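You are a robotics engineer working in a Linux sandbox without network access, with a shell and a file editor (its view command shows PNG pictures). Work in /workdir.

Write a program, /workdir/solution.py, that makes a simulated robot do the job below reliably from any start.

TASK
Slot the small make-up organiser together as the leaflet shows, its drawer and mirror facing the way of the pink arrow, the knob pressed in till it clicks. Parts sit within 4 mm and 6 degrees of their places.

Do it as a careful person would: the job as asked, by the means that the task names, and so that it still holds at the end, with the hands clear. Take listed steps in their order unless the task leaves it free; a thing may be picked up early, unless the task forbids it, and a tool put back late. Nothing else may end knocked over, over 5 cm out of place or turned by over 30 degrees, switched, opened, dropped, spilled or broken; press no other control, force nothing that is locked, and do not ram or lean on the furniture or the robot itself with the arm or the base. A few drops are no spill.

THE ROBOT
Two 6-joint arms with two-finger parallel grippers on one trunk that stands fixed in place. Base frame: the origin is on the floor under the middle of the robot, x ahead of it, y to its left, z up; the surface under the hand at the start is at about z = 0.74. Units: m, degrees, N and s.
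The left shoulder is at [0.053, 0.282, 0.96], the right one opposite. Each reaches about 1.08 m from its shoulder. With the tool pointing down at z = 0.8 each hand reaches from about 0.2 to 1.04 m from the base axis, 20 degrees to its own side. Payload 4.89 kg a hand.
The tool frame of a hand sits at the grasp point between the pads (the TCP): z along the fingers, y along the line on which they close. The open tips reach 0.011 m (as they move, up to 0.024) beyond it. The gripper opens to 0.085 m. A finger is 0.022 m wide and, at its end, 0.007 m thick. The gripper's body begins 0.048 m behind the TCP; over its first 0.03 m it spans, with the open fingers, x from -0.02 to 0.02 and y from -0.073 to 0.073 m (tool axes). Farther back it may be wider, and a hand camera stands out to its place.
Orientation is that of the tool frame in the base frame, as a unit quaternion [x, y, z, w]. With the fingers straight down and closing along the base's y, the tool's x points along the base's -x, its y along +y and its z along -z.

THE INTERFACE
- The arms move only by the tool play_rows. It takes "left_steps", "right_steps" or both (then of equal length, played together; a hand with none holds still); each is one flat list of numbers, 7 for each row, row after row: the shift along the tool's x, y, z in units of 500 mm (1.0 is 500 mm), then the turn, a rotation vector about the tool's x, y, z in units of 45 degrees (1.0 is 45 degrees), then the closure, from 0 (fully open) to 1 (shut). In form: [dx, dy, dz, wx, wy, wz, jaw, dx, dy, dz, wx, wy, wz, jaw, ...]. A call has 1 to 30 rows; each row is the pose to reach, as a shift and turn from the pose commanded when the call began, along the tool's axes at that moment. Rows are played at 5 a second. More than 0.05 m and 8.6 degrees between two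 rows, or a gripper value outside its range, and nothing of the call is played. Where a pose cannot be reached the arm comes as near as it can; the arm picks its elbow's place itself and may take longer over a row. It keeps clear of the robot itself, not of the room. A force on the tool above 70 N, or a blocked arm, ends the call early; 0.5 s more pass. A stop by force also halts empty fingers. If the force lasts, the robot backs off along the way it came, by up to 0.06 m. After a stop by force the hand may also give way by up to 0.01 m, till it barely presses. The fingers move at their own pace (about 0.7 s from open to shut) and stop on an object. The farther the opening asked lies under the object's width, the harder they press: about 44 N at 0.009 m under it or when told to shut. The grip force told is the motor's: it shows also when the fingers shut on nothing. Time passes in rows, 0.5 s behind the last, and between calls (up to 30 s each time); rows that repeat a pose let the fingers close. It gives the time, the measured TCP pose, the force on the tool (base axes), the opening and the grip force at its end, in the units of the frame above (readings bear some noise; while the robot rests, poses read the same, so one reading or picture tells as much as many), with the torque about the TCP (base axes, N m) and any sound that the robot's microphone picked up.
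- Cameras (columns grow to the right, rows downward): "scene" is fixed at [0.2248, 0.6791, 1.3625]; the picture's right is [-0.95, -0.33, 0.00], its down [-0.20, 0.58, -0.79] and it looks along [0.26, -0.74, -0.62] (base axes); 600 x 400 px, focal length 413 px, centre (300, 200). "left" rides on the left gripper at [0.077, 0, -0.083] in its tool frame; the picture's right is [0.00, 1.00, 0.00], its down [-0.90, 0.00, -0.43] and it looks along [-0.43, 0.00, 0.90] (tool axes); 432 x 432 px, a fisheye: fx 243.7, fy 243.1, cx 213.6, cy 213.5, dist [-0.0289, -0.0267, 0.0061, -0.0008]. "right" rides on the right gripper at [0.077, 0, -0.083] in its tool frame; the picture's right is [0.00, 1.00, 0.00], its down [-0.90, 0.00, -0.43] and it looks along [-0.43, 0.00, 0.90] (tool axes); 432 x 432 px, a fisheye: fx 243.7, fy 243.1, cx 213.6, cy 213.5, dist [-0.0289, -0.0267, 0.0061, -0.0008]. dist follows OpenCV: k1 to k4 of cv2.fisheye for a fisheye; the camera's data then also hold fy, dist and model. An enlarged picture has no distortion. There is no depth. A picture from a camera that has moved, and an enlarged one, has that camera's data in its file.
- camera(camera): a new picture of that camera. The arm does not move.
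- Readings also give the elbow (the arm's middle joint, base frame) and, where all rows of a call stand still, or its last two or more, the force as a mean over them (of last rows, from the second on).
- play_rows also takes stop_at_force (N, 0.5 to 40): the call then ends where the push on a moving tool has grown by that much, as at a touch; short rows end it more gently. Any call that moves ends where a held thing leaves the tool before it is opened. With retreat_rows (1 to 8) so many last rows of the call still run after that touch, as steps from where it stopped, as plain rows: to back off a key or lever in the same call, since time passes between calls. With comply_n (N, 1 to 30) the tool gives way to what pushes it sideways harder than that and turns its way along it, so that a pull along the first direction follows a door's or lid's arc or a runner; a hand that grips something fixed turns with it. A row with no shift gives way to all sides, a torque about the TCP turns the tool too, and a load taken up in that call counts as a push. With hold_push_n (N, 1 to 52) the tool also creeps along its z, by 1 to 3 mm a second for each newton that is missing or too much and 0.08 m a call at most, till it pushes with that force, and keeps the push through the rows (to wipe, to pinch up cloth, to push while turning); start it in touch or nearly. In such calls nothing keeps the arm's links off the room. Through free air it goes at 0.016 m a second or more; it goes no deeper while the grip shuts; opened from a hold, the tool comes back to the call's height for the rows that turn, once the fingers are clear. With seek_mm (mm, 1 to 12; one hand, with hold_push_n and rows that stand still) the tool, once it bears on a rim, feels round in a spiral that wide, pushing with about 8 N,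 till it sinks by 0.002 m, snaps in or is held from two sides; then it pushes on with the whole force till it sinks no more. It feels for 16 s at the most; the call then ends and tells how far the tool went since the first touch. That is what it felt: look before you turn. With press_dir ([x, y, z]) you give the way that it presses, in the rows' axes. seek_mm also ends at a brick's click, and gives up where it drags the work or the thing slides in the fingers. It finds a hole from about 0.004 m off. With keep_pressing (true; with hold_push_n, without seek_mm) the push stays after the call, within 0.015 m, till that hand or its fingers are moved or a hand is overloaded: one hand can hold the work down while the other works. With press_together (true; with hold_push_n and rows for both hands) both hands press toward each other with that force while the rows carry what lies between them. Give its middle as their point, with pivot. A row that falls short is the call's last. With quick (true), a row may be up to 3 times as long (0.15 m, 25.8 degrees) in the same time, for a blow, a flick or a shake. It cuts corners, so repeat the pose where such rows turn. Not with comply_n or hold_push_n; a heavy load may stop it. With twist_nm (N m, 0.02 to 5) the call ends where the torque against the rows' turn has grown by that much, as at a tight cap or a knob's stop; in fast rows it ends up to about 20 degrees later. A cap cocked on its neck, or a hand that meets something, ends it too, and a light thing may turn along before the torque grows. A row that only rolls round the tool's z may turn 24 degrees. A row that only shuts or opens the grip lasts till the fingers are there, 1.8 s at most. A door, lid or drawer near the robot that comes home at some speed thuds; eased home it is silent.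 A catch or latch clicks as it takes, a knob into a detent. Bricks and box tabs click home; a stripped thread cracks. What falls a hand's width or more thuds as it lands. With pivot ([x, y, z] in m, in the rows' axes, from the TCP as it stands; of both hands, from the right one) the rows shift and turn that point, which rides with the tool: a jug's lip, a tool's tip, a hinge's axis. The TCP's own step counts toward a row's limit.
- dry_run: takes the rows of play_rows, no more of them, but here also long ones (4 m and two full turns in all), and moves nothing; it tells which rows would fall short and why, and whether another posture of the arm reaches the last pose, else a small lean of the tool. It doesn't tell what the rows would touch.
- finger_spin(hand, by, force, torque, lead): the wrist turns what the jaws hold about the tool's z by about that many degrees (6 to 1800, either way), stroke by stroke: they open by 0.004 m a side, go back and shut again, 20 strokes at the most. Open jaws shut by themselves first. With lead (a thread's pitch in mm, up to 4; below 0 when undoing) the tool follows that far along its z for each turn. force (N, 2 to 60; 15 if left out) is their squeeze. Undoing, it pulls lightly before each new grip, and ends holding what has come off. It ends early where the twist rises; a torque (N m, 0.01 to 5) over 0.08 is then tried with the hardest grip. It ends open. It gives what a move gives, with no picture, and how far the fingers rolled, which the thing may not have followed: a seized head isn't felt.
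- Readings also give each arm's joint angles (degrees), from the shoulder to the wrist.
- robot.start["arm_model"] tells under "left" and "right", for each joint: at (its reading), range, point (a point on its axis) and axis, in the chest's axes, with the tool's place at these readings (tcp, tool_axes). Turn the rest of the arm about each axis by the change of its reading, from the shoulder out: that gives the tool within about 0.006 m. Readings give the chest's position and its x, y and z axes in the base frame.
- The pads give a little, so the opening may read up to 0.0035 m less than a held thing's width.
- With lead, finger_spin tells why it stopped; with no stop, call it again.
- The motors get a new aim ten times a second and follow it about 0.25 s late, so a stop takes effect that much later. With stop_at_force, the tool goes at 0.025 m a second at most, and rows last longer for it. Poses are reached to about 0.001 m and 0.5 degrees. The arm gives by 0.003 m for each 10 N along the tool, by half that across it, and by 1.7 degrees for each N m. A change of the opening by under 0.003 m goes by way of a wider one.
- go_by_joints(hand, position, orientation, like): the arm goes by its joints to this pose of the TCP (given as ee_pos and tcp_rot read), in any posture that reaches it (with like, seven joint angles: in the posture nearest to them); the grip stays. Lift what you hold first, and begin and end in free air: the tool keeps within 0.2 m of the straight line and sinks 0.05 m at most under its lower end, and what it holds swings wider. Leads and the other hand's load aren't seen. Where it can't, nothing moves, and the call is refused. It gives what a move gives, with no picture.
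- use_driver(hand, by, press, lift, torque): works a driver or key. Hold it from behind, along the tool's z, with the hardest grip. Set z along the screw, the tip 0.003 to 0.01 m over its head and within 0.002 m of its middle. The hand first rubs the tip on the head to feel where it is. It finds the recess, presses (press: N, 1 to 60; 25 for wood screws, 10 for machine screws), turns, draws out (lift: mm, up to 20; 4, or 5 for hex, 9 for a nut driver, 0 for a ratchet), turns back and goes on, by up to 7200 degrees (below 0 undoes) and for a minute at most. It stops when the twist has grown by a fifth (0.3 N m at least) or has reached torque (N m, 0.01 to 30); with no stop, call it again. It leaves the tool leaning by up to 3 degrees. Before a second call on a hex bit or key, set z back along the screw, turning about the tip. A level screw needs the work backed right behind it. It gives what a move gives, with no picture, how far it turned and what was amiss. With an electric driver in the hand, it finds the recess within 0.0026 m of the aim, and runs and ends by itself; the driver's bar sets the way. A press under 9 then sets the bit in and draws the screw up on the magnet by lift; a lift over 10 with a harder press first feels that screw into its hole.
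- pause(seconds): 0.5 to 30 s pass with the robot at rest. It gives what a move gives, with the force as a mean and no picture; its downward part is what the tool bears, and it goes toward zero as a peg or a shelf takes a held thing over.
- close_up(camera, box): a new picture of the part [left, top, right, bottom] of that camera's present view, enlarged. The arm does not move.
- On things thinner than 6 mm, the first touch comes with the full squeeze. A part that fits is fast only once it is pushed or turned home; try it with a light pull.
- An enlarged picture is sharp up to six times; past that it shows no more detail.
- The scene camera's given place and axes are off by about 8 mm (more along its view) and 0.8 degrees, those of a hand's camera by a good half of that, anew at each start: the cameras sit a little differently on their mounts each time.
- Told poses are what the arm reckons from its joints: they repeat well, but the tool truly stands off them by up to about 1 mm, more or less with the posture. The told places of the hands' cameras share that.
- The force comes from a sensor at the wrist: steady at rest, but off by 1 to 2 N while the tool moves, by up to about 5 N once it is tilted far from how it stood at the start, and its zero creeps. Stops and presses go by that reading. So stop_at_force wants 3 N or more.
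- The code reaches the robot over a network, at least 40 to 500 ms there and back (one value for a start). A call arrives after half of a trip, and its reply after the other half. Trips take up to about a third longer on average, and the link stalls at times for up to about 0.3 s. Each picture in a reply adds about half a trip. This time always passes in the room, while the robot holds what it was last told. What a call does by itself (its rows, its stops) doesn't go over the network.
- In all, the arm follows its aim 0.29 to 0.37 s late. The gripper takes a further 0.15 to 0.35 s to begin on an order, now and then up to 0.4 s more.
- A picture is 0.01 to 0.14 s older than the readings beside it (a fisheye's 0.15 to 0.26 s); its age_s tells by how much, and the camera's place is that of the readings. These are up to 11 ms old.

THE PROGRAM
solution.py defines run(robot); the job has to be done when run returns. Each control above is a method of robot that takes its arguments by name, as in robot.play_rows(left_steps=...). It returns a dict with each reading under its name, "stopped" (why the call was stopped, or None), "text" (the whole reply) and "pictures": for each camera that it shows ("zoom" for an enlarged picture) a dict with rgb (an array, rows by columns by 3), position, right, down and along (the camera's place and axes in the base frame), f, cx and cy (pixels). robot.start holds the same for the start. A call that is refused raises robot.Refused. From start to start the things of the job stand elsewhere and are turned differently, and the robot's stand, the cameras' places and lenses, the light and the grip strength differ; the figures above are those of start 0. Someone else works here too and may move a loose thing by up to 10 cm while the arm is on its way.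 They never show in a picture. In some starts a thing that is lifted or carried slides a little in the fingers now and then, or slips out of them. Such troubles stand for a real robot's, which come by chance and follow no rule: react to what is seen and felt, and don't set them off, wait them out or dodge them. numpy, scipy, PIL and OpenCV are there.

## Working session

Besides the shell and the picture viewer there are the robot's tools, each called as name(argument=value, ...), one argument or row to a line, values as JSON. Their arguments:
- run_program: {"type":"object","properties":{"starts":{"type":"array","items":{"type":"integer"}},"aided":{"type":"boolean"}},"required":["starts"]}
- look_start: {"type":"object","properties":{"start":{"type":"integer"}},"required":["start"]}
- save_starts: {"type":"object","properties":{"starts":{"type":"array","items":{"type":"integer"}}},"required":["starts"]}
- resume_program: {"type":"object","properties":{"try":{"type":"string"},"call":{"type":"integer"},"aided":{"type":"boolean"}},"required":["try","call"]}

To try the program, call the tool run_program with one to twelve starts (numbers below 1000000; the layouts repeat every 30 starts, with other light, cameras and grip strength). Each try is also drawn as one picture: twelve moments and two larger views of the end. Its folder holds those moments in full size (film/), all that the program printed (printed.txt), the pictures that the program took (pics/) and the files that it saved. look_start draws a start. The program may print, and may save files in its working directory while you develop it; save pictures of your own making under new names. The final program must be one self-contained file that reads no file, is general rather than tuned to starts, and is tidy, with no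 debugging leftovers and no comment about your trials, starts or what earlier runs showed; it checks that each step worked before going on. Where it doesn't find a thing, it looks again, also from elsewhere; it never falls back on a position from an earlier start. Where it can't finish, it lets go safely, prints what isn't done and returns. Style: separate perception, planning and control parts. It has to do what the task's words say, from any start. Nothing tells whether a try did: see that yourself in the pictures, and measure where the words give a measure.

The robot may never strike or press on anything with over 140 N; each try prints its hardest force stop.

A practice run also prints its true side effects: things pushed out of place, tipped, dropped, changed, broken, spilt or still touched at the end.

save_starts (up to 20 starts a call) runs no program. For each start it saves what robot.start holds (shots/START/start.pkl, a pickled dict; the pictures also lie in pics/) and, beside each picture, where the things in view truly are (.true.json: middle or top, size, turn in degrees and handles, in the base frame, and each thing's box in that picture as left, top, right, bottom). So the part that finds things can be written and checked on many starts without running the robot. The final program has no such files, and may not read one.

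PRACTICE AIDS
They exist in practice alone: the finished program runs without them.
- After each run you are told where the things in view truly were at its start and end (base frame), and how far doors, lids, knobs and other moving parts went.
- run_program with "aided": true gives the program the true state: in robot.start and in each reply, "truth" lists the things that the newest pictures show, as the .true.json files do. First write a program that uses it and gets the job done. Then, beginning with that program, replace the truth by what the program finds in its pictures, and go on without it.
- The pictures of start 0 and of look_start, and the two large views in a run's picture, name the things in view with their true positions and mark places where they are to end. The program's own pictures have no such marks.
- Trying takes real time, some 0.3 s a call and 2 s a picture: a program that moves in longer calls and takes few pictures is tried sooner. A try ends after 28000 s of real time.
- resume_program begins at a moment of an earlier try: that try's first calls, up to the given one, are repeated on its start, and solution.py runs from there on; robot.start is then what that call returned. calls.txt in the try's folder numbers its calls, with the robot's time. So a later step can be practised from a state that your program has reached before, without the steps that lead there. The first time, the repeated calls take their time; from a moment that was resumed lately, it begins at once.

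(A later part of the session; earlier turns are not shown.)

```bash
cd /workdir && cat src/40_control.py src/50_job.py
```

```text
# =============================================================================
# Control: one hand with its camera
# =============================================================================

WIDEST = 0.085
MOST_ROWS = 30
TOUCH = 5


class Trouble(Exception):
    """A step has not worked."""


class Hand:
    """Moves one arm, and keeps its commanded pose (aim) and its measured pose (tool)."""

    def __init__(self, robot, side, sign):
        self.robot, self.side, self.sign = robot, side, sign
        self.tool = Node(pose(), name=f"{side} hand")
        self._read(robot.start)
        self.aim, self.asked_opening = self.tool.local, WIDEST
        self.lens = robot.start["pictures"][side]
        self.mount = inverse(self.tool.local) @ camera_pose(self.lens)
        self.grey, self.load, self.heard = None, None, ""

    def _read(self, reply):
        axes = Rotation.from_quat(reply[f"{self.side}_tcp_rot"]).as_matrix()
        self.tool.local = pose(reply[f"{self.side}_ee_pos"], axes)
        self.opening = reply[f"{self.side}_opening"]
        self.force = np.array(reply[f"{self.side}_force"])
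        self.tool.shape = gripper(round(min(self.opening, WIDEST), 3))
        self.reply = reply  #D

    def _rows(self, poses):
        closure = 1 - self.asked_opening / WIDEST
        rows = [np.r_[twist_between(self.aim, each) / np.repeat([0.5, 45], 3), closure] for each in poses]
        return {f"{self.side}_steps": np.concatenate(rows).tolist()}

    def _poses(self, waypoints, step):
        return [each for start, end in zip([self.aim, *waypoints], waypoints)
                for each in row_poses(start, end, self.sign, step)]

    def reaches(self, *waypoints):
        legs = [row_poses(start, end, self.sign, 1.0) for start, end in zip([self.aim, *waypoints], waypoints)]
        try:
            reply = self.robot.dry_run(**self._rows([each for leg in legs for each in leg[::-10][::-1]]))
        except self.robot.Refused:
            return False
        if "fall short" in reply["text"]: print("   dry", [fmt(w @ DOWN) for w in waypoints if w[2, 3] < .9], reply["text"][:150])  #D
        return "fall short" not in reply["text"]

    def move(self, *waypoints, step=ROW_SHIFT, opening=None, rest=1, **options):
        """Go through the waypoints; False if a touch that was asked for ended the move."""
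        if opening is not None:
            self.asked_opening = min(opening, WIDEST)
        poses = self._poses(waypoints or [self.aim], step)
        poses += poses[-1:] * rest
        self.heard = ""
        for first in range(0, len(poses), MOST_ROWS):
            batch = poses[first:first + MOST_ROWS]
            lag = inverse(self.tool.local) @ self.aim
            reply = self.robot.play_rows(**self._rows(batch), **options)
            self._read(reply)
            self.heard += reply["text"]
            short = "out of reach" in reply["text"]
            if reply["stopped"] or short:
                self.aim = self.tool.local @ lag
            elif options or gap(self.aim, batch[-1])[0] < 2 * MM:
                self.aim = batch[-1]
            else:
                self.aim = batch[-1] @ motion(0.5 * twist_between(batch[-1], self.tool.local))
            if short or (reply["stopped"] and "as was asked" not in reply["stopped"]):
                raise Trouble(f"the {self.side} arm did not get where it was sent")
            if reply["stopped"]:
                return False
        return True

    def feel(self, target, step=5 * MM):
        """Go gently to a pose; False if the hand or its load touches something on the way."""
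        return self.move(target, step=step, stop_at_force=TOUCH)

    def grip(self, opening):
        self.move(opening=opening, rest=2)

    def picture(self):
        return View(self.robot.camera(camera=self.side)["pictures"][self.side], Node(self.tool.local @ self.mount))

    def close_up(self, points, border=6):
        """An enlarged picture of the part of the camera's view that holds the points."""
        camera = Node(self.tool.local @ self.mount)
        limit = len(self.lens["rgb"])
        pixels = np.clip(project(self.lens, apply(inverse(camera.world), points)), 0, limit)
        size = np.clip(np.ptp(pixels, axis=0).max() + 2 * border, limit / 7, 0.85 * limit)
        corner = np.clip((pixels.min(0) + pixels.max(0) - size) / 2, 0, limit - size)
        reply = self.robot.close_up(camera=self.side, box=np.r_[corner, corner + size].round(1).tolist())
        return View(reply["pictures"]["zoom"], camera)


class Rig:
    """Both hands, and their ways over the things on the table."""

    def __init__(self, robot, scene):
        self.scene = scene
        self.left, self.right = self.hands = Hand(robot, "left", 1), Hand(robot, "right", -1)

    def other(self, hand):
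        return self.right if hand is self.left else self.left

    def nearest_first(self, thing):
        return self.hands if thing.world[1, 3] > self.scene.floor.world[1, 3] / 2 else self.hands[::-1]

    def crossing(self, hand, target):
        """The two poses between which a hand passes over everything on its way to a target."""
        load = self.scene.group(hand.tool)
        outline = [apply(inverse(hand.tool.world), thing.corners()) for thing in load]
        ceiling = max(thing.corners()[:, 2].max() for thing in self.scene.things if thing not in load) + 0.015
        return route(hand.aim, target, hand.sign, np.vstack([gripper(0).filling(0.01), *outline]), ceiling)

    def rise(self, hand):
        above = self.crossing(hand, hand.aim)[0]
        if gap(hand.aim, above)[0] > MM:
            hand.move(above, step=0.02, rest=0)

    def travel(self, hand, target):
        up, over = self.crossing(hand, target)
        if hand.load is None and hand.asked_opening < WIDEST:
            self.rise(hand)
        hand.move(up, over, opening=None if hand.load else WIDEST)
        if gap(over, target)[0] > MM and not hand.feel(target):
            raise Trouble(f"the {hand.side} hand met something on its way down")

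    def can_visit(self, hand, *targets):
        """Whether a hand could come down on each of these poses in turn."""
        stops = [(self.crossing(hand, target)[1], target) for target in targets]
        return hand.reaches(*[each for above, target in stops for each in (above, target, above)][:-1])

    def go_to_any(self, hand, targets):
        """Take a hand to the first of some poses that it reaches; False if there is none."""
        for target in targets:
            if np.less(gap(hand.aim, target), (0.02, 3)).all():
                return True
            if self.can_visit(hand, target):
                self.travel(hand, target)
                return True
        return False

    def stand_by(self, hand):
        """Take a hand to its post beside the work, from where it watches the floor."""
        middle = apply(self.scene.floor.world, 0.05 * Z)
        self.go_to_any(hand, [viewpoint(hand.mount, middle, 0.52, -yaw * hand.sign, 27, 27) for yaw in (125, 105, 85)])


# =============================================================================
# The job: the leaflet's steps, each one checked and tried again if need be
# =============================================================================

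ATTEMPTS = 6
HOVER = 12 * MM
KNOB_PUSH = 25


class Job:
    def __init__(self, robot):
        self.scene = Scene()
        self.rig = Rig(robot, self.scene)
        self.lookout = Lookout(self.rig)
        self.done = []

    def over_goal(self, part, height):
        """The tool pose that holds a part at a distance from its goal, along the way in."""
        return self.scene.floor.world @ part.goal @ shift(z=height) @ inverse(part.local)

    def miss(self, part):
        return twist_between(self.scene.floor.world @ part.goal, part.world)

    # ----- taking and letting go

    def choose_grasp(self, part):
        """A hand and a grasp with which a part can be taken and set in its place, if there are any."""
        goal = self.scene.floor.world @ part.goal
        for hand in self.rig.nearest_first(part):
            self.rig.stand_by(self.rig.other(hand))
            for grasp in ranked_grasps(self.scene, part, hand.sign):
                if self.rig.can_visit(hand, shift(-3 * MM) @ part.world @ grasp.tool, goal @ shift(z=HOVER) @ grasp.tool):
                    return hand, grasp
        return None, None

    def take(self, hand, part, grasp):
        self.rig.travel(hand, shift(z=0.11) @ part.world @ grasp.tool)
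        self.lookout.before_grasp(hand, part)
        tool = part.world @ grasp.tool
        hand.move(shift(z=0.1) @ tool, opening=grasp.width + PLAY, rest=3)
        if not hand.feel(tool) and gap(hand.tool.world, tool)[0] > 2 * MM:
            self.lookout.lose(part.parent or part)
        self.lookout.between_fingers(hand, part)
        hand.grip(0)
        print("grip", hand.side, grasp.lean, hand.opening, hand.force, tw(tool, hand.tool.world))  #D
        if abs(hand.opening - grasp.width) > 0.3 * grasp.width:
            hand.grip(grasp.width + PLAY)
            self.lookout.lose(part.parent or part)
        hand.load, part.parent, part.local = part, hand.tool, inverse(grasp.tool)
        hand.move(shift(z=0.04) @ hand.aim, step=0.01, rest=0)

    def let_go(self, hand, parent=None, play=10 * MM):
        hand.grip(hand.opening + play)
        if hand.load:
            hand.load.attach(parent)
        hand.load = None

    def leave(self, hand):
        hand.move(hand.aim @ shift(z=-0.035), step=0.012, rest=0)
        self.rig.rise(hand)

    # ----- the parts that go in from above

    def slot_in(self, hand, part):
        self.rig.stand_by(self.rig.other(hand))
        self.rig.travel(hand, self.over_goal(part, part.entry + HOVER))
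        touched = False
        for _ in range(2 * ATTEMPTS):
            self.lookout.measure(hand)
            miss = self.miss(part)
            aligned = np.linalg.norm(miss[:2]) < 2.5 * MM and np.linalg.norm(miss[3:]) < 2.5
            if touched and aligned and miss[2] < 3 * MM:
                self.let_go(hand, self.scene.floor)
                part.local = part.goal
                return self.leave(hand)
            height = miss[2] + 6 * MM * touched if aligned else max(miss[2], part.entry + HOVER)
            hand.move(shift(z=height - miss[2]) @ hand.aim, self.over_goal(part, height - 2 * MM), step=6 * MM)
            touched = aligned and not hand.feel(self.over_goal(part, -4 * MM), 3 * MM)
            print("down", tw(self.scene.floor.world @ part.goal, part.world), touched, hand.force)  #D
        raise Trouble(f"the {part.name} does not go in")

    # ----- the knob

    def choose_tipping(self):
        """A hand, a grasp and a last tool pose that lay the knob on its side in the open."""
        scene = self.scene
        for hand in self.rig.nearest_first(scene.knob):
            self.rig.stand_by(self.rig.other(hand))
            grasps = (grasp for grasp in ranked_tipping_grasps(scene, hand.sign)
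                      if self.rig.can_visit(hand, shift(-3 * MM) @ scene.knob.world @ grasp.tool))
            for grasp, spot in itertools.product(itertools.islice(grasps, 1), free_spots(scene)):
                for tool in ranked_layings(scene, grasp, spot, hand.sign):
                    if self.rig.can_visit(hand, tool, retaking(scene, tool @ inverse(grasp.tool))):
                        return hand, grasp, tool
        raise Trouble("the knob cannot be got at")

    def lay_knob_down(self):
        hand, grasp, tool = self.choose_tipping()
        print("lay", hand.side, fmt(self.scene.knob.world @ grasp.tool @ DOWN), "->", fmt(tool @ DOWN), fmt(tool @ inverse(grasp.tool)))  #D
        self.take(hand, self.scene.knob, grasp)
        self.rig.travel(hand, shift(z=HOVER) @ tool)
        hand.feel(tool, 2 * MM)
        self.let_go(hand, play=5 * MM)
        hand.move(rest=8)
        self.leave(hand)

    def steady(self, hand):
        """Hold the organiser by its back."""
        back = self.scene.back
        grasps = ranked_grasps(self.scene, back, hand.sign)
        grasp = next((each for each in grasps if self.rig.can_visit(hand, back.world @ each.tool)), None)
        if grasp is None:
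            raise Trouble("the back is out of reach")
        self.rig.travel(hand, shift(z=0.11) @ back.world @ grasp.tool)
        self.lookout.track(hand, self.scene.floor)
        hand.move(shift(z=0.1) @ back.world @ grasp.tool, opening=grasp.width + PLAY, rest=3)
        if not hand.feel(back.world @ grasp.tool):
            self.lookout.lose(self.scene.floor)
        hand.grip(0)
        print("steady", hand.opening, hand.force)  #D

    def press_in(self, hand, knob):
        other = self.rig.other(hand)
        self.rig.stand_by(other)
        self.rig.travel(hand, self.rig.crossing(hand, self.over_goal(knob, knob.entry + HOVER))[1])
        self.lookout.measure(hand)
        self.steady(other)
        self.rig.travel(hand, self.over_goal(knob, knob.entry + HOVER))
        checkpoint(self, "before hole")  #D
        self.click(hand, knob)

    def click(self, hand, knob):
        other = self.rig.other(hand)
        self.lookout.measure_hole(hand)
        hand.move(self.over_goal(knob, knob.entry + 2 * MM), step=4 * MM)
        free = hand.move(self.over_goal(knob, -8 * MM), step=MM, stop_at_force=KNOB_PUSH)
        print("push", free, tw(self.scene.floor.world @ knob.goal, knob.world), hand.force, hand.opening)  #D
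        self.lookout.measure_hole(hand)
        self.let_go(hand, self.scene.floor)
        self.leave(hand)
        self.let_go(other)
        self.leave(other)

    # ----- the order of things

    def add(self, part):
        """Put one part in its place, starting afresh after any trouble."""
        scene = self.scene
        for attempt in range(ATTEMPTS):
            try:
                hand = next((each for each in self.rig.hands if each.load is part), None)
                if scene.floor in scene.unseen:
                    self.lookout.find(scene.floor, sorted(self.rig.hands, key=lambda each: each is hand))
                hand = hand or self.fetch(part)
                (self.press_in if part is scene.knob else self.slot_in)(hand, part)
                return self.done.append(part)
            except Trouble as trouble:
                print(f"{part.name}: {trouble}")
                self.back_off()
        raise Trouble(f"the {part.name} could not be put in")

    def fetch(self, part):
        root = part.parent or part
        if part is self.scene.knob:
            self.lookout.find_knob()
        elif root in self.scene.unseen:
            self.lookout.find(root, self.rig.nearest_first(root))
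        hand, grasp = self.choose_grasp(part)
        if hand is None:
            raise Trouble(f"the {part.name} cannot be got at")
        self.take(hand, part, grasp)
        return hand

    def back_off(self):
        for hand in self.rig.hands:
            if hand.load and hand.opening < 2 * MM:
                raise RuntimeError("slipped out")  #D
            self.rig.rise(hand)
```

```bash
cd /workdir && cat src/20_vision.py src/25_search.py src/26_knob.py src/28_calibrate.py
```

```text
# =============================================================================
# Perception: fitting shapes to the edges in pictures
# =============================================================================

CAMERA_CASE = 0.045
FAINTEST_EDGE = 0.012


def slack(x=0.0, y=0.0, z=0.0, about_x=0.0, about_y=0.0, about_z=0.0):
    """How far a node may be off, in mm and degrees along its own axes."""
    return np.array([x * MM, y * MM, z * MM, about_x, about_y, about_z])


def camera_pose(picture):
    axes = np.c_[picture["right"], picture["down"], picture["along"]]
    return pose(picture["position"], Rotation.from_matrix(axes).as_matrix())


def project(lens, points):
    """Pixels of points given in the camera's frame."""
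    flat = points[..., :2]
    if lens.get("model") == "fisheye":
        radius = np.linalg.norm(flat, axis=-1, keepdims=True) + 1e-12
        angle = np.arctan2(radius, points[..., 2:])
        flat = flat / radius * angle * np.polyval([*lens["dist"][::-1], 1], np.minimum(angle, 1.3) ** 2)
    else:
        flat = flat / np.maximum(points[..., 2:], 1e-3)
    return flat * (lens["f"], lens.get("fy", lens["f"])) + (lens["cx"] - 0.5, lens["cy"] - 0.5)


def sample(image, pixels, interpolation=cv2.INTER_LINEAR):
    """Image values at an array of pixels with at least two leading axes."""
    grid = pixels.reshape(len(pixels), -1, 2).astype(np.float32)
    values = cv2.remap(image, grid, None, interpolation, borderMode=cv2.BORDER_REPLICATE)
    return values.reshape(pixels.shape[:-1] + image.shape[2:])


class View:
    """A picture together with the node of the camera that took it."""

    def __init__(self, picture, camera):
        self.lens, self.camera = picture, camera
        self.image = cv2.GaussianBlur(picture["rgb"].astype(np.float32), (0, 0), 0.8)

    def pixels(self, points):
        return project(self.lens, apply(inverse(self.camera.world), points))

    def contains(self, pixels, border=4):
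        return ((pixels > border) & (pixels < np.array(self.image.shape[1::-1]) - 1 - border)).all(-1)

    def unhidden(self, points, screens):
        """Which points lie in the picture with none of the screens before them."""
        eye = self.camera.world[:3, 3]
        seen = self.contains(self.pixels(points))
        starts, ends = points + unit(eye - points) * 0.6 * MM, eye - unit(eye - points) * CAMERA_CASE
        for screen in screens:
            back = inverse(screen.world)
            seen[seen] = ~screen.shape.blocks(apply(back, starts[seen]), apply(back, ends[seen]))
        return seen

    def visible_edges(self, item, screens):
        """Edge samples of an item, in its own frame, that this view shows."""
        frame = item.world
        points, directions = item.shape.contour(apply(inverse(frame), self.camera.world[:3, 3]))
        seen = self.unhidden(apply(frame, points), {item, *screens})
        return points[seen], directions[seen]

    def edge_normals(self, frame, points, directions):
        """Pixels of edge samples, and the directions across the edges there."""
        pixels = self.pixels(apply(frame, points))
        along = unit(self.pixels(apply(frame, points + directions * 0.1 * MM)) - pixels)
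        return pixels, along[:, ::-1] * (1, -1)

    def edge_layers(self, radius):
        """For eight directions, how clear an edge across it lies within a radius of each pixel."""
        slopes = np.stack([cv2.Sobel(self.image, -1, *order, scale=1 / 8) for order in ((1, 0), (0, 1))], -1)
        level = np.linalg.norm(self.image, axis=2) + 30
        contrast = np.array([np.linalg.norm(slopes @ way.astype(np.float32), axis=2) / level
                             for way in ellipse(0, 0, 1, 1, 16)[:8]])
        contrast = np.maximum(contrast - np.roll(contrast, 4, 0) - FAINTEST_EDGE / 2, 0)
        window = np.ones((2 * int(radius) + 1,) * 2, np.uint8)
        return np.array([cv2.dilate(layer / (layer + 0.03), window) for layer in contrast])

    def contrast_across(self, pixels, normals, offsets):
        """Relative change of colour per pixel, at offsets along the normals."""
        steps = np.r_[offsets[0] - 0.5, offsets, offsets[-1] + 0.5]
        line = pixels[:, None] + steps[:, None] * normals[:, None]
        along = (normals[:, ::-1] * (1, -1))[:, None]
        profile = sum(sample(self.image, line + k * along, cv2.INTER_CUBIC) for k in (-1.6, 0, 1.6)) / 3
        change = np.linalg.norm(profile[:, 2:] - profile[:, :-2], axis=2)
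        return change / (np.linalg.norm(profile, axis=2).mean(1, keepdims=True) + 30)

    def nearest_edges(self, pixels, normals, reach):
        """Offset along each normal to the most likely edge, and its contrast."""
        offsets = np.arange(-np.ceil(reach) - 0.5, np.ceil(reach) + 0.6, 0.5)
        contrast = self.contrast_across(pixels, normals, offsets)
        before, here, after = contrast[:, :-2], contrast[:, 1:-1], contrast[:, 2:]
        peaks = np.where((here >= before) & (here > after), here, 0)
        merit = peaks / (peaks + 0.06) * np.exp(-(offsets[1:-1] / reach) ** 2)
        best = np.arange(len(pixels)), merit.argmax(1)
        fraction = 0.5 * (after[best] - before[best]) / (2 * here[best] - before[best] - after[best] + 1e-9)
        return offsets[1:-1][best[1]] + 0.5 * np.clip(fraction, -1, 1), peaks[best]


class Fit:
    """Moves the free nodes until the items' edges lie on those in the views.

    free maps nodes to their slack; screens are the nodes that may hide edges;
    reaches are the search distances (mm) of the successive rounds.
    """

    def __init__(self, views, items, free, screens=(), reaches=(3, 2, 1.2, 0.8)):
        self.views, self.items, self.screens = views, items, [*items, *screens]
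        self.nodes = list(free)
        self.scale = np.concatenate([free[node] for node in self.nodes])
        self.origins = [node.local for node in self.nodes]
        self.state = np.zeros(len(self.scale))
        self.information = np.eye(len(self.scale))
        for reach in reaches:
            self.matches = [match for view in views for item in items
                            for match in self._match(view, item, reach * MM)]
            for _ in range(4):
                self._improve()

    def _match(self, view, item, reach):
        points, directions = view.visible_edges(item, self.screens)
        if len(points):
            pixels, normals = view.edge_normals(item.world, points, directions)
            distance = np.linalg.norm(apply(item.world, points) - view.camera.world[:3, 3], axis=1)
            reach = np.clip(reach * view.lens["f"] / np.median(distance), 2, 40)
            offsets, contrast = view.nearest_edges(pixels, normals, reach)
            trust = np.where(contrast > FAINTEST_EDGE, contrast / (contrast + 0.03), 0)
            yield view, item, points, pixels + offsets[:, None] * normals, normals, trust, reach

    def _improve(self):
        self.information, pull = np.eye(len(self.scale)), -self.state
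        for view, item, points, targets, normals, trust, reach in self.matches:
            placed = apply(item.world, points)
            pixels = view.pixels(placed)
            misses = ((targets - pixels) * normals).sum(1)
            slope = np.stack([((view.pixels(placed + axis * 1e-5) - pixels) * normals).sum(1) / 1e-5
                              for axis in (X, Y, Z)], 1)
            columns = []
            for node in self.nodes:
                frame = node.world
                sign = int(item.rides_on(node)) - int(view.camera.rides_on(node))
                lever = np.radians(np.cross(placed - frame[:3, 3], slope))
                columns += [sign * slope @ frame[:3, :3], sign * lever @ frame[:3, :3]]
            jacobian = np.hstack(columns) * self.scale
            weights = 0.5 * trust / (1 + (misses / max(0.7, 0.25 * reach)) ** 2)
            self.information = self.information + jacobian.T @ (jacobian * weights[:, None])
            pull = pull + jacobian.T @ (weights * misses)
        self.state = self.state + np.linalg.solve(self.information, pull)
        for node, origin, twist in zip(self.nodes, self.origins, (self.state * self.scale).reshape(-1, 6)):
            node.local = origin @ motion(twist)

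    def undo(self):
        for node, origin in zip(self.nodes, self.origins):
            node.local = origin

    def _hits(self, view):
        """For each visible edge sample, the clearness of the picture's edge on it, and its normal."""
        hits = [np.zeros((0, 3))]
        for its_view, item, points, targets, normals, trust, reach in self.matches:
            if view in (None, its_view):
                misses = ((targets - its_view.pixels(apply(item.world, points))) * normals).sum(1)
                hits.append(np.c_[trust * (np.abs(misses) < max(1.0, 0.5 * reach)), normals])
        return np.vstack(hits)

    def clearness(self):
        hits = self._hits(None)
        return float(hits[:, 0].sum() / max(len(hits), 12))

    def agreement(self, view=None):
        """Share of the edge samples that lie on edges, in the direction in which it is lowest."""
        hits = self._hits(view)
        weights = (hits[:, 1:] @ ellipse(0, 0, 1, 1).T) ** 2
        return float(((hits[:, 0] > 0) @ weights / np.maximum(weights.sum(0), 3)).min())


def edge_scores(view, items, frame, twists, screens, step):
    """How well the items' edges would lie on a view's edges after each of many motions of a frame."""
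    samples = [(inverse(frame) @ item.world, *view.visible_edges(item, [*items, *screens])) for item in items]
    points = np.vstack([apply(local, its_points) for local, its_points, _ in samples])
    directions = np.vstack([its_directions @ local[:3, :3].T for local, _, its_directions in samples])
    if len(points) < 12:
        return np.zeros(len(twists))
    chosen = np.linspace(0, len(points) - 1, min(len(points), 240)).astype(int)
    points, (_, normals) = points[chosen], view.edge_normals(frame, points[chosen], directions[chosen])
    bins = np.round(np.arctan2(normals[:, 1], normals[:, 0]) / np.pi * 8).astype(int) % 8
    to_camera = inverse(view.camera.world) @ frame
    layers = view.edge_layers(0.6 * step * view.lens["f"] / np.linalg.norm(apply(to_camera, points.mean(0))))
    scores = []
    for chunk in np.array_split(twists, len(twists) // 2000 + 1):
        axes = to_camera[:3, :3] @ Rotation.from_rotvec(chunk[:, 3:], degrees=True).as_matrix()
        pixels = project(view.lens, points @ axes.transpose(0, 2, 1) + apply(to_camera, chunk[:, None, :3]))
        cells = np.clip(pixels + 0.5, 0, len(view.image) - 1).astype(int)
        scores.append(layers[bins, cells[..., 1], cells[..., 0]].mean(1))
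    return np.concatenate(scores)


def sweep(views, items, node, room, screens, step=2 * MM, refine=True):
    """Try a grid of poses within a node's slack, and keep the one that puts most edges on edges."""
    radius = np.mean([np.linalg.norm(item.corners() - node.world[:3, 3], axis=1) for item in items])
    steps = np.repeat([step, np.degrees(step / radius)], 3)
    twists = np.array(list(itertools.product(*[np.arange(-(r // s), r // s + 1) * s for r, s in zip(room, steps)])))
    scores = np.mean([edge_scores(view, items, node.world, twists, screens, step) for view in views], axis=0)
    remoteness = np.linalg.norm(twists / np.maximum(room, 1e-9), axis=1)
    best = motion(twists[np.argmax(scores - 0.02 * remoteness)])
    node.local = node.local @ (inverse(best) if node is views[0].camera else best)
    if refine:
        sweep(views, items, node, 1.4 * steps * (room > 0), screens, step / 3, False)


def best_fit(views, items, free, screens, search, reach=1.5):
    """Fit once from where the free nodes are and once from where a search puts them; keep the better."""
    origins, trials = {node: node.local for node in free}, []
    for prepare in (None, search):
        for node, origin in origins.items():
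            node.local = origin
        if prepare:
            prepare()
        fit = Fit(views, items, free, screens, np.geomspace(reach if prepare else 3, 0.9, 4))
        trials.append((sum(map(fit.agreement, views)), fit, {node: node.local for node in free}))
    _, fit, places = max(trials, key=lambda trial: trial[0])
    for node, local in places.items():
        node.local = local
    return fit


def fit_on_table(view, items, root, screens, room, depth_doubt=0):
    """Slide and turn a group over the table, by up to room (mm), and tell how well it then fits a view."""
    stand, camera = Node(pose(root.world[:3, 3])), view.camera.local
    root.attach(stand)
    search = functools.partial(sweep, [view], items, stand, slack(room, room, about_z=0.6 * room), screens,
                               (2 + depth_doubt / 3) * MM)
    free = {stand: slack(4, 4, about_z=2), view.camera: slack(z=depth_doubt)}
    agreement = best_fit([view], items, free, screens, search, 1.5 + depth_doubt).agreement()
    root.attach(None)
    view.camera.local = camera
    return agreement


def fit_over_floor(own, side, detail, scene, hold, screens):
    """Fit the organiser and a held part to the holding hand's view and two views from the side."""
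    floor = scene.floor
    built, held = scene.group(floor), scene.group(hold)
    floor.local = shift(*floor.world[:2, 3], TABLE_Z + FLOOR_THICKNESS) @ turn(Z, heading(floor.world))
    free = {floor: slack(3, 3, 0.5, 0.05, 0.05, 1), side.camera: slack(1.5, 1.5, 1.5, 0.2, 0.2, 0.2)}

    def floor_pushed():
        sweep([side], built, floor, slack(21, 21, about_z=8), screens, refine=False)
        sweep([own], built, floor, slack(5, 5, about_z=2.5), screens)
        sweep([side], built, side.camera, slack(5, 5), screens)

    def part_slid():
        sweep([detail], held, hold, slack(17, 0, 17, about_y=20), screens)

    floor_fit = best_fit([own, side], built, free, screens, floor_pushed)
    part_fit = best_fit([own, detail], held, {hold: slack(3, 0.4, 3, 0.15, 3, 0.15), side.camera: slack(0.5, 0.5)},
                        screens, part_slid)
    print("   fits", [round(f.agreement(v), 2) for f in (floor_fit, part_fit) for v in f.views])  #D
    return min(floor_fit.agreement(own) + 0.1, floor_fit.agreement(side)), part_fit.agreement(detail)


# =============================================================================
# Perception: searching pictures for things by their colours
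# =============================================================================

HUES = {"wood": (30, 16, 0.35), "gold": (44, 16, 0.35), "pink": (345, 22, 0.18), "lilac": (275, 28, 0.18)}
CELL = 3 * MM


def ramp(values, low, high):
    return np.clip((values - low) / (high - low), 0, 1)


def table_grid(low, high, height=TABLE_Z):
    xs, ys = np.meshgrid(np.arange(low[0], high[0], CELL), np.arange(low[1], high[1], CELL), indexing="ij")
    return np.dstack([xs, ys, np.full_like(xs, height)])


def table_colour(view):
    """The colour of the bare table, which is the commonest one near the robot."""
    pixels = view.pixels(table_grid((0.28, -0.25), (0.58, 0.3)))
    colours = sample(view.image, pixels)[view.contains(pixels)]
    colour = np.percentile(colours, 40, axis=0)
    for _ in range(3):
        distance = np.linalg.norm(colours - colour, axis=1)
        colour = colours[distance <= np.percentile(distance, 25)].mean(0)
    return colour


def colour_maps(image, grey):
    """For each colour's name, how well each pixel shows it (0 to 1)."""
    hue, saturation, value = cv2.split(cv2.cvtColor((image / grey).astype(np.float32), cv2.COLOR_RGB2HSV))
    maps = {"white": ramp(value, 1.2, 1.9) * ramp(saturation, 0.25, 0.15)}
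    for name, (middle, spread, least) in HUES.items():
        off = np.abs((hue - middle + 180) % 360 - 180)
        maps[name] = (ramp(off, 1.3 * spread, 0.7 * spread) * ramp(saturation, 0.7 * least, 1.3 * least)
                      * ramp(value, 0.2, 0.35))
    return maps


def stencil(points, labels, eye, origin):
    """Paint labelled points as an eye sees them against the table, in cells about an origin."""
    flat = eye[:2] + (points[:, :2] - eye[:2]) * (eye[2] - TABLE_Z) / (eye[2] - points[:, 2:])
    cells = np.round((flat - origin) / CELL).astype(int)
    corner = cells.min(0) - 4
    picture = np.zeros(cells.max(0) - corner + 5, np.uint8)
    order = np.argsort(points[:, 2])
    picture[tuple((cells - corner)[order].T)] = labels[order]
    closed = cv2.morphologyEx(picture, cv2.MORPH_CLOSE, np.ones((3, 3), np.uint8))
    return np.where(picture > 0, picture, closed), corner


def silhouette(view, items, border=0):
    """The pixels that the items' outlines enclose."""
    mask = np.zeros(view.image.shape[:2], np.uint8)
    for item in items:
        pixels = view.pixels(item.points())
        cv2.fillConvexPoly(mask, cv2.convexHull(np.clip(pixels, -2000, 2000).round().astype(np.int32)), 1)
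    return cv2.dilate(mask, np.ones((2 * border + 1,) * 2, np.uint8)) > 0


class ColourSearch:
    """Slides and turns a group of items over the table till their colours match a view's."""

    def __init__(self, view, grey, root, items, known):
        self.view = view
        self.colours = sorted({item.colour for item in items})
        maps, unexplained = colour_maps(view.image, grey), ~silhouette(view, known, 1)
        self.maps = [(maps[colour] * unexplained).astype(np.float32) for colour in self.colours]
        clouds = [apply(inverse(root.world) @ item.world, item.shape.filling(CELL)) for item in items]
        self.points = np.vstack(clouds)
        self.labels = np.repeat([self.colours.index(item.colour) + 1 for item in items], list(map(len, clouds)))

    def scan(self, guess, angles, low, high):
        """For each turn of a guessed pose, its best few places and their scores."""
        grid = table_grid(np.subtract(low, 0.24), np.add(high, 0.24))
        pixels = self.view.pixels(grid)
        plans = [sample(layer, pixels) * self.view.contains(pixels) for layer in self.maps]
        middle = guess[:3, 3]
        for angle in angles:
            turned = pose(middle) @ turn(Z, angle) @ pose(-middle) @ guess
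            picture, corner = stencil(apply(turned, self.points), self.labels,
                                      self.view.camera.world[:3, 3], middle[:2])
            if np.greater(picture.shape, grid.shape[:2]).any():
                continue
            rim = (cv2.dilate(picture, np.ones((9, 9), np.uint8)) > 0) & (picture == 0)
            areas = np.bincount(picture.ravel(), minlength=len(plans) + 1)[1:] + 1
            scores = 0
            for label, (plan, area) in enumerate(zip(plans, areas), 1):
                weights = ((picture == label) / area - rim / rim.sum()).astype(np.float32)
                scores += cv2.matchTemplate(plan, weights, cv2.TM_CCORR) * np.sqrt(area) / np.sqrt(areas).sum()
            spots = grid[:scores.shape[0], :scores.shape[1], :2] - corner * CELL
            scores[((spots < low) | (spots > high)).any(2)] = -1
            for _ in range(3):
                cell = np.unravel_index(scores.argmax(), scores.shape)
                yield float(scores[cell]), shift(*(spots[cell] - middle[:2])) @ turned
                cv2.circle(scores, (int(cell[1]), int(cell[0])), 8, -1, -1)

    @staticmethod
    def _distinct(places, count):
        kept = []
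        for score, place in sorted(places, key=lambda entry: -entry[0]):
            if len(kept) < count and all(np.greater(gap(place, other), (0.02, 20)).any() for _, other in kept):
                kept.append((score, place))
        return kept

    def places(self, guess, low, high):
        """The likeliest poses between two corners of the table, with their scores."""
        rough = self._distinct(self.scan(guess, range(0, 360, 10), low, high), 8)
        return self._distinct([found for _, place in rough for found in
                               self.scan(place, range(-9, 10, 3), place[:2, 3] - 0.05, place[:2, 3] + 0.05)], 4)


def axis_frame(position, axis):
    """A frame whose z is the given axis and whose y is level."""
    level = unit(np.cross(Z, axis + 1e-6 * X))
    return pose(position, np.c_[np.cross(level, axis), level, axis])


def look_alikes(scene):
    return [thing for thing in scene.others(scene.knob) if thing.colour in ("wood", "gold")]


def gold_specks(view, grey, scene):
    """Poses at which a view shows a speck of gold that belongs to no other thing."""
    spread = np.vstack([thing.corners() for thing in scene.others(scene.knob)])[:, :2]
    search = ColourSearch(view, grey, scene.knob, [scene.knob], look_alikes(scene))
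    guess = pose((*view.camera.world[:2, 3], TABLE_Z + 12 * MM))
    places = list(search.scan(guess, [0], spread.min(0) - (0.05, 0.1), spread.max(0) + (0.02, 0.1)))
    print("specks", [(round(score, 2), p[:2, 3]) for score, p in places])  #D
    return [found for score, found in places if score > 0.3]


def knob_patch(view, grey, scene):
    """A view that shows nothing but the patch of gold nearest to the knob, and that patch's middle."""
    gold = (colour_maps(view.image, grey)["gold"] > 0.5) & ~silhouette(view, look_alikes(scene), 2)
    gold = cv2.morphologyEx(gold.astype(np.uint8), cv2.MORPH_OPEN, np.ones((3, 3), np.uint8))
    near = scene.knob.world[:3, 3]
    scale = MM * view.lens["f"] / np.linalg.norm(near - view.camera.world[:3, 3])
    patches = [patch for patch in cv2.findContours(gold, cv2.RETR_EXTERNAL, cv2.CHAIN_APPROX_NONE)[0]
               if 90 < cv2.contourArea(patch) / scale ** 2 < 400]
    if not patches:
        return view, None
    patch = min(patches, key=lambda each: np.linalg.norm(each.mean((0, 1)) - view.pixels(near)))
    mask = cv2.erode(cv2.fillPoly(np.zeros_like(gold), [patch], 200), np.ones((3, 3), np.uint8))
    return View({**view.lens, "rgb": np.dstack([mask] * 3)}, view.camera), np.argwhere(mask).mean(0)[::-1]


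def fit_knob(views, grey, scene, screens):
    """Find the knob's place and attitude in close views, and tell how well they fit."""
    knob, guess = scene.knob, scene.knob.world[:3, 3]
    sightings = [knob_patch(view, grey, scene) for view in views]
    free = {knob: slack(2, 2, 2, 15, 2), **{view.camera: slack(0.3, 0.3) for view in views}}

    def misses(point):
        return np.concatenate([view.pixels(point) - pixel for view, pixel in sightings if pixel is not None]
                              + [(point - guess) * (10, 10, 300)])

    middle, trials = least_squares(misses, guess).x, []
    for bearing, tilt in [(0, 0), (0, 180), *itertools.product(range(0, 360, 30), (90, 138))]:
        axis = apply(turn(Z, bearing) @ turn(Y, tilt), Z)
        knob.local = axis_frame(middle + 3 * MM * axis, axis)
        fit = Fit([patch for patch, _ in sightings], [knob], free, screens, (4, 3, 2, 1.2))
        trials.append((fit.agreement(), knob.local))
        fit.undo()
    ordered = sorted(trials, key=lambda trial: -trial[0])  #D
    agreement, knob.local = max(trials, key=lambda trial: trial[0])
    fit = Fit(views, [knob], free, screens, (1.2, 0.8))
    height = knob.points()[:, 2].min() - TABLE_Z
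    if height < 3 * MM:
        sight = np.mean([view.camera.world[:3, 3] for view in views], axis=0) - middle
        knob.local = pose(-height * sight / sight[2]) @ knob.local
    print("knob", [p is not None for _, p in sightings], [(round(a, 2), p[:3, 2].round(1).tolist()) for a, p in ordered[:1] + [t for t in ordered if t[1][:3, 2] @ ordered[0][1][:3, 2] < 0.9][:1]], round(fit.clearness(), 2), round(height * 1e3, 1), fmt(knob.world))  #D
    return (agreement + fit.agreement()) / 2


def solve_mount(mount, floor, sightings):
    """A camera's pose on its hand and the floor's pose, from (tool pose, floor as seen by the camera) pairs."""
    units = slack(1, 1, 1, 1, 1, 1)

    def unpack(state):
        return mount @ motion(state[:6] * units), floor @ motion(np.r_[state[6:9], 0, 0, state[9]] * units)

    def misses(state):
        camera, board = unpack(state)
        return np.concatenate([twist_between(board, tool @ camera @ seen) / slack(0.3, 0.3, 0.3, 0.1, 0.1, 0.05)
                               for tool, seen in sightings] + [[state[8] / 0.7, state[5] / 0.5]])

    solution = least_squares(misses, np.zeros(10))
    print("mount", solution.x.round(2), np.abs(solution.fun).max().round(2))  #D
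    return (*unpack(solution.x), np.abs(solution.fun).max())
```

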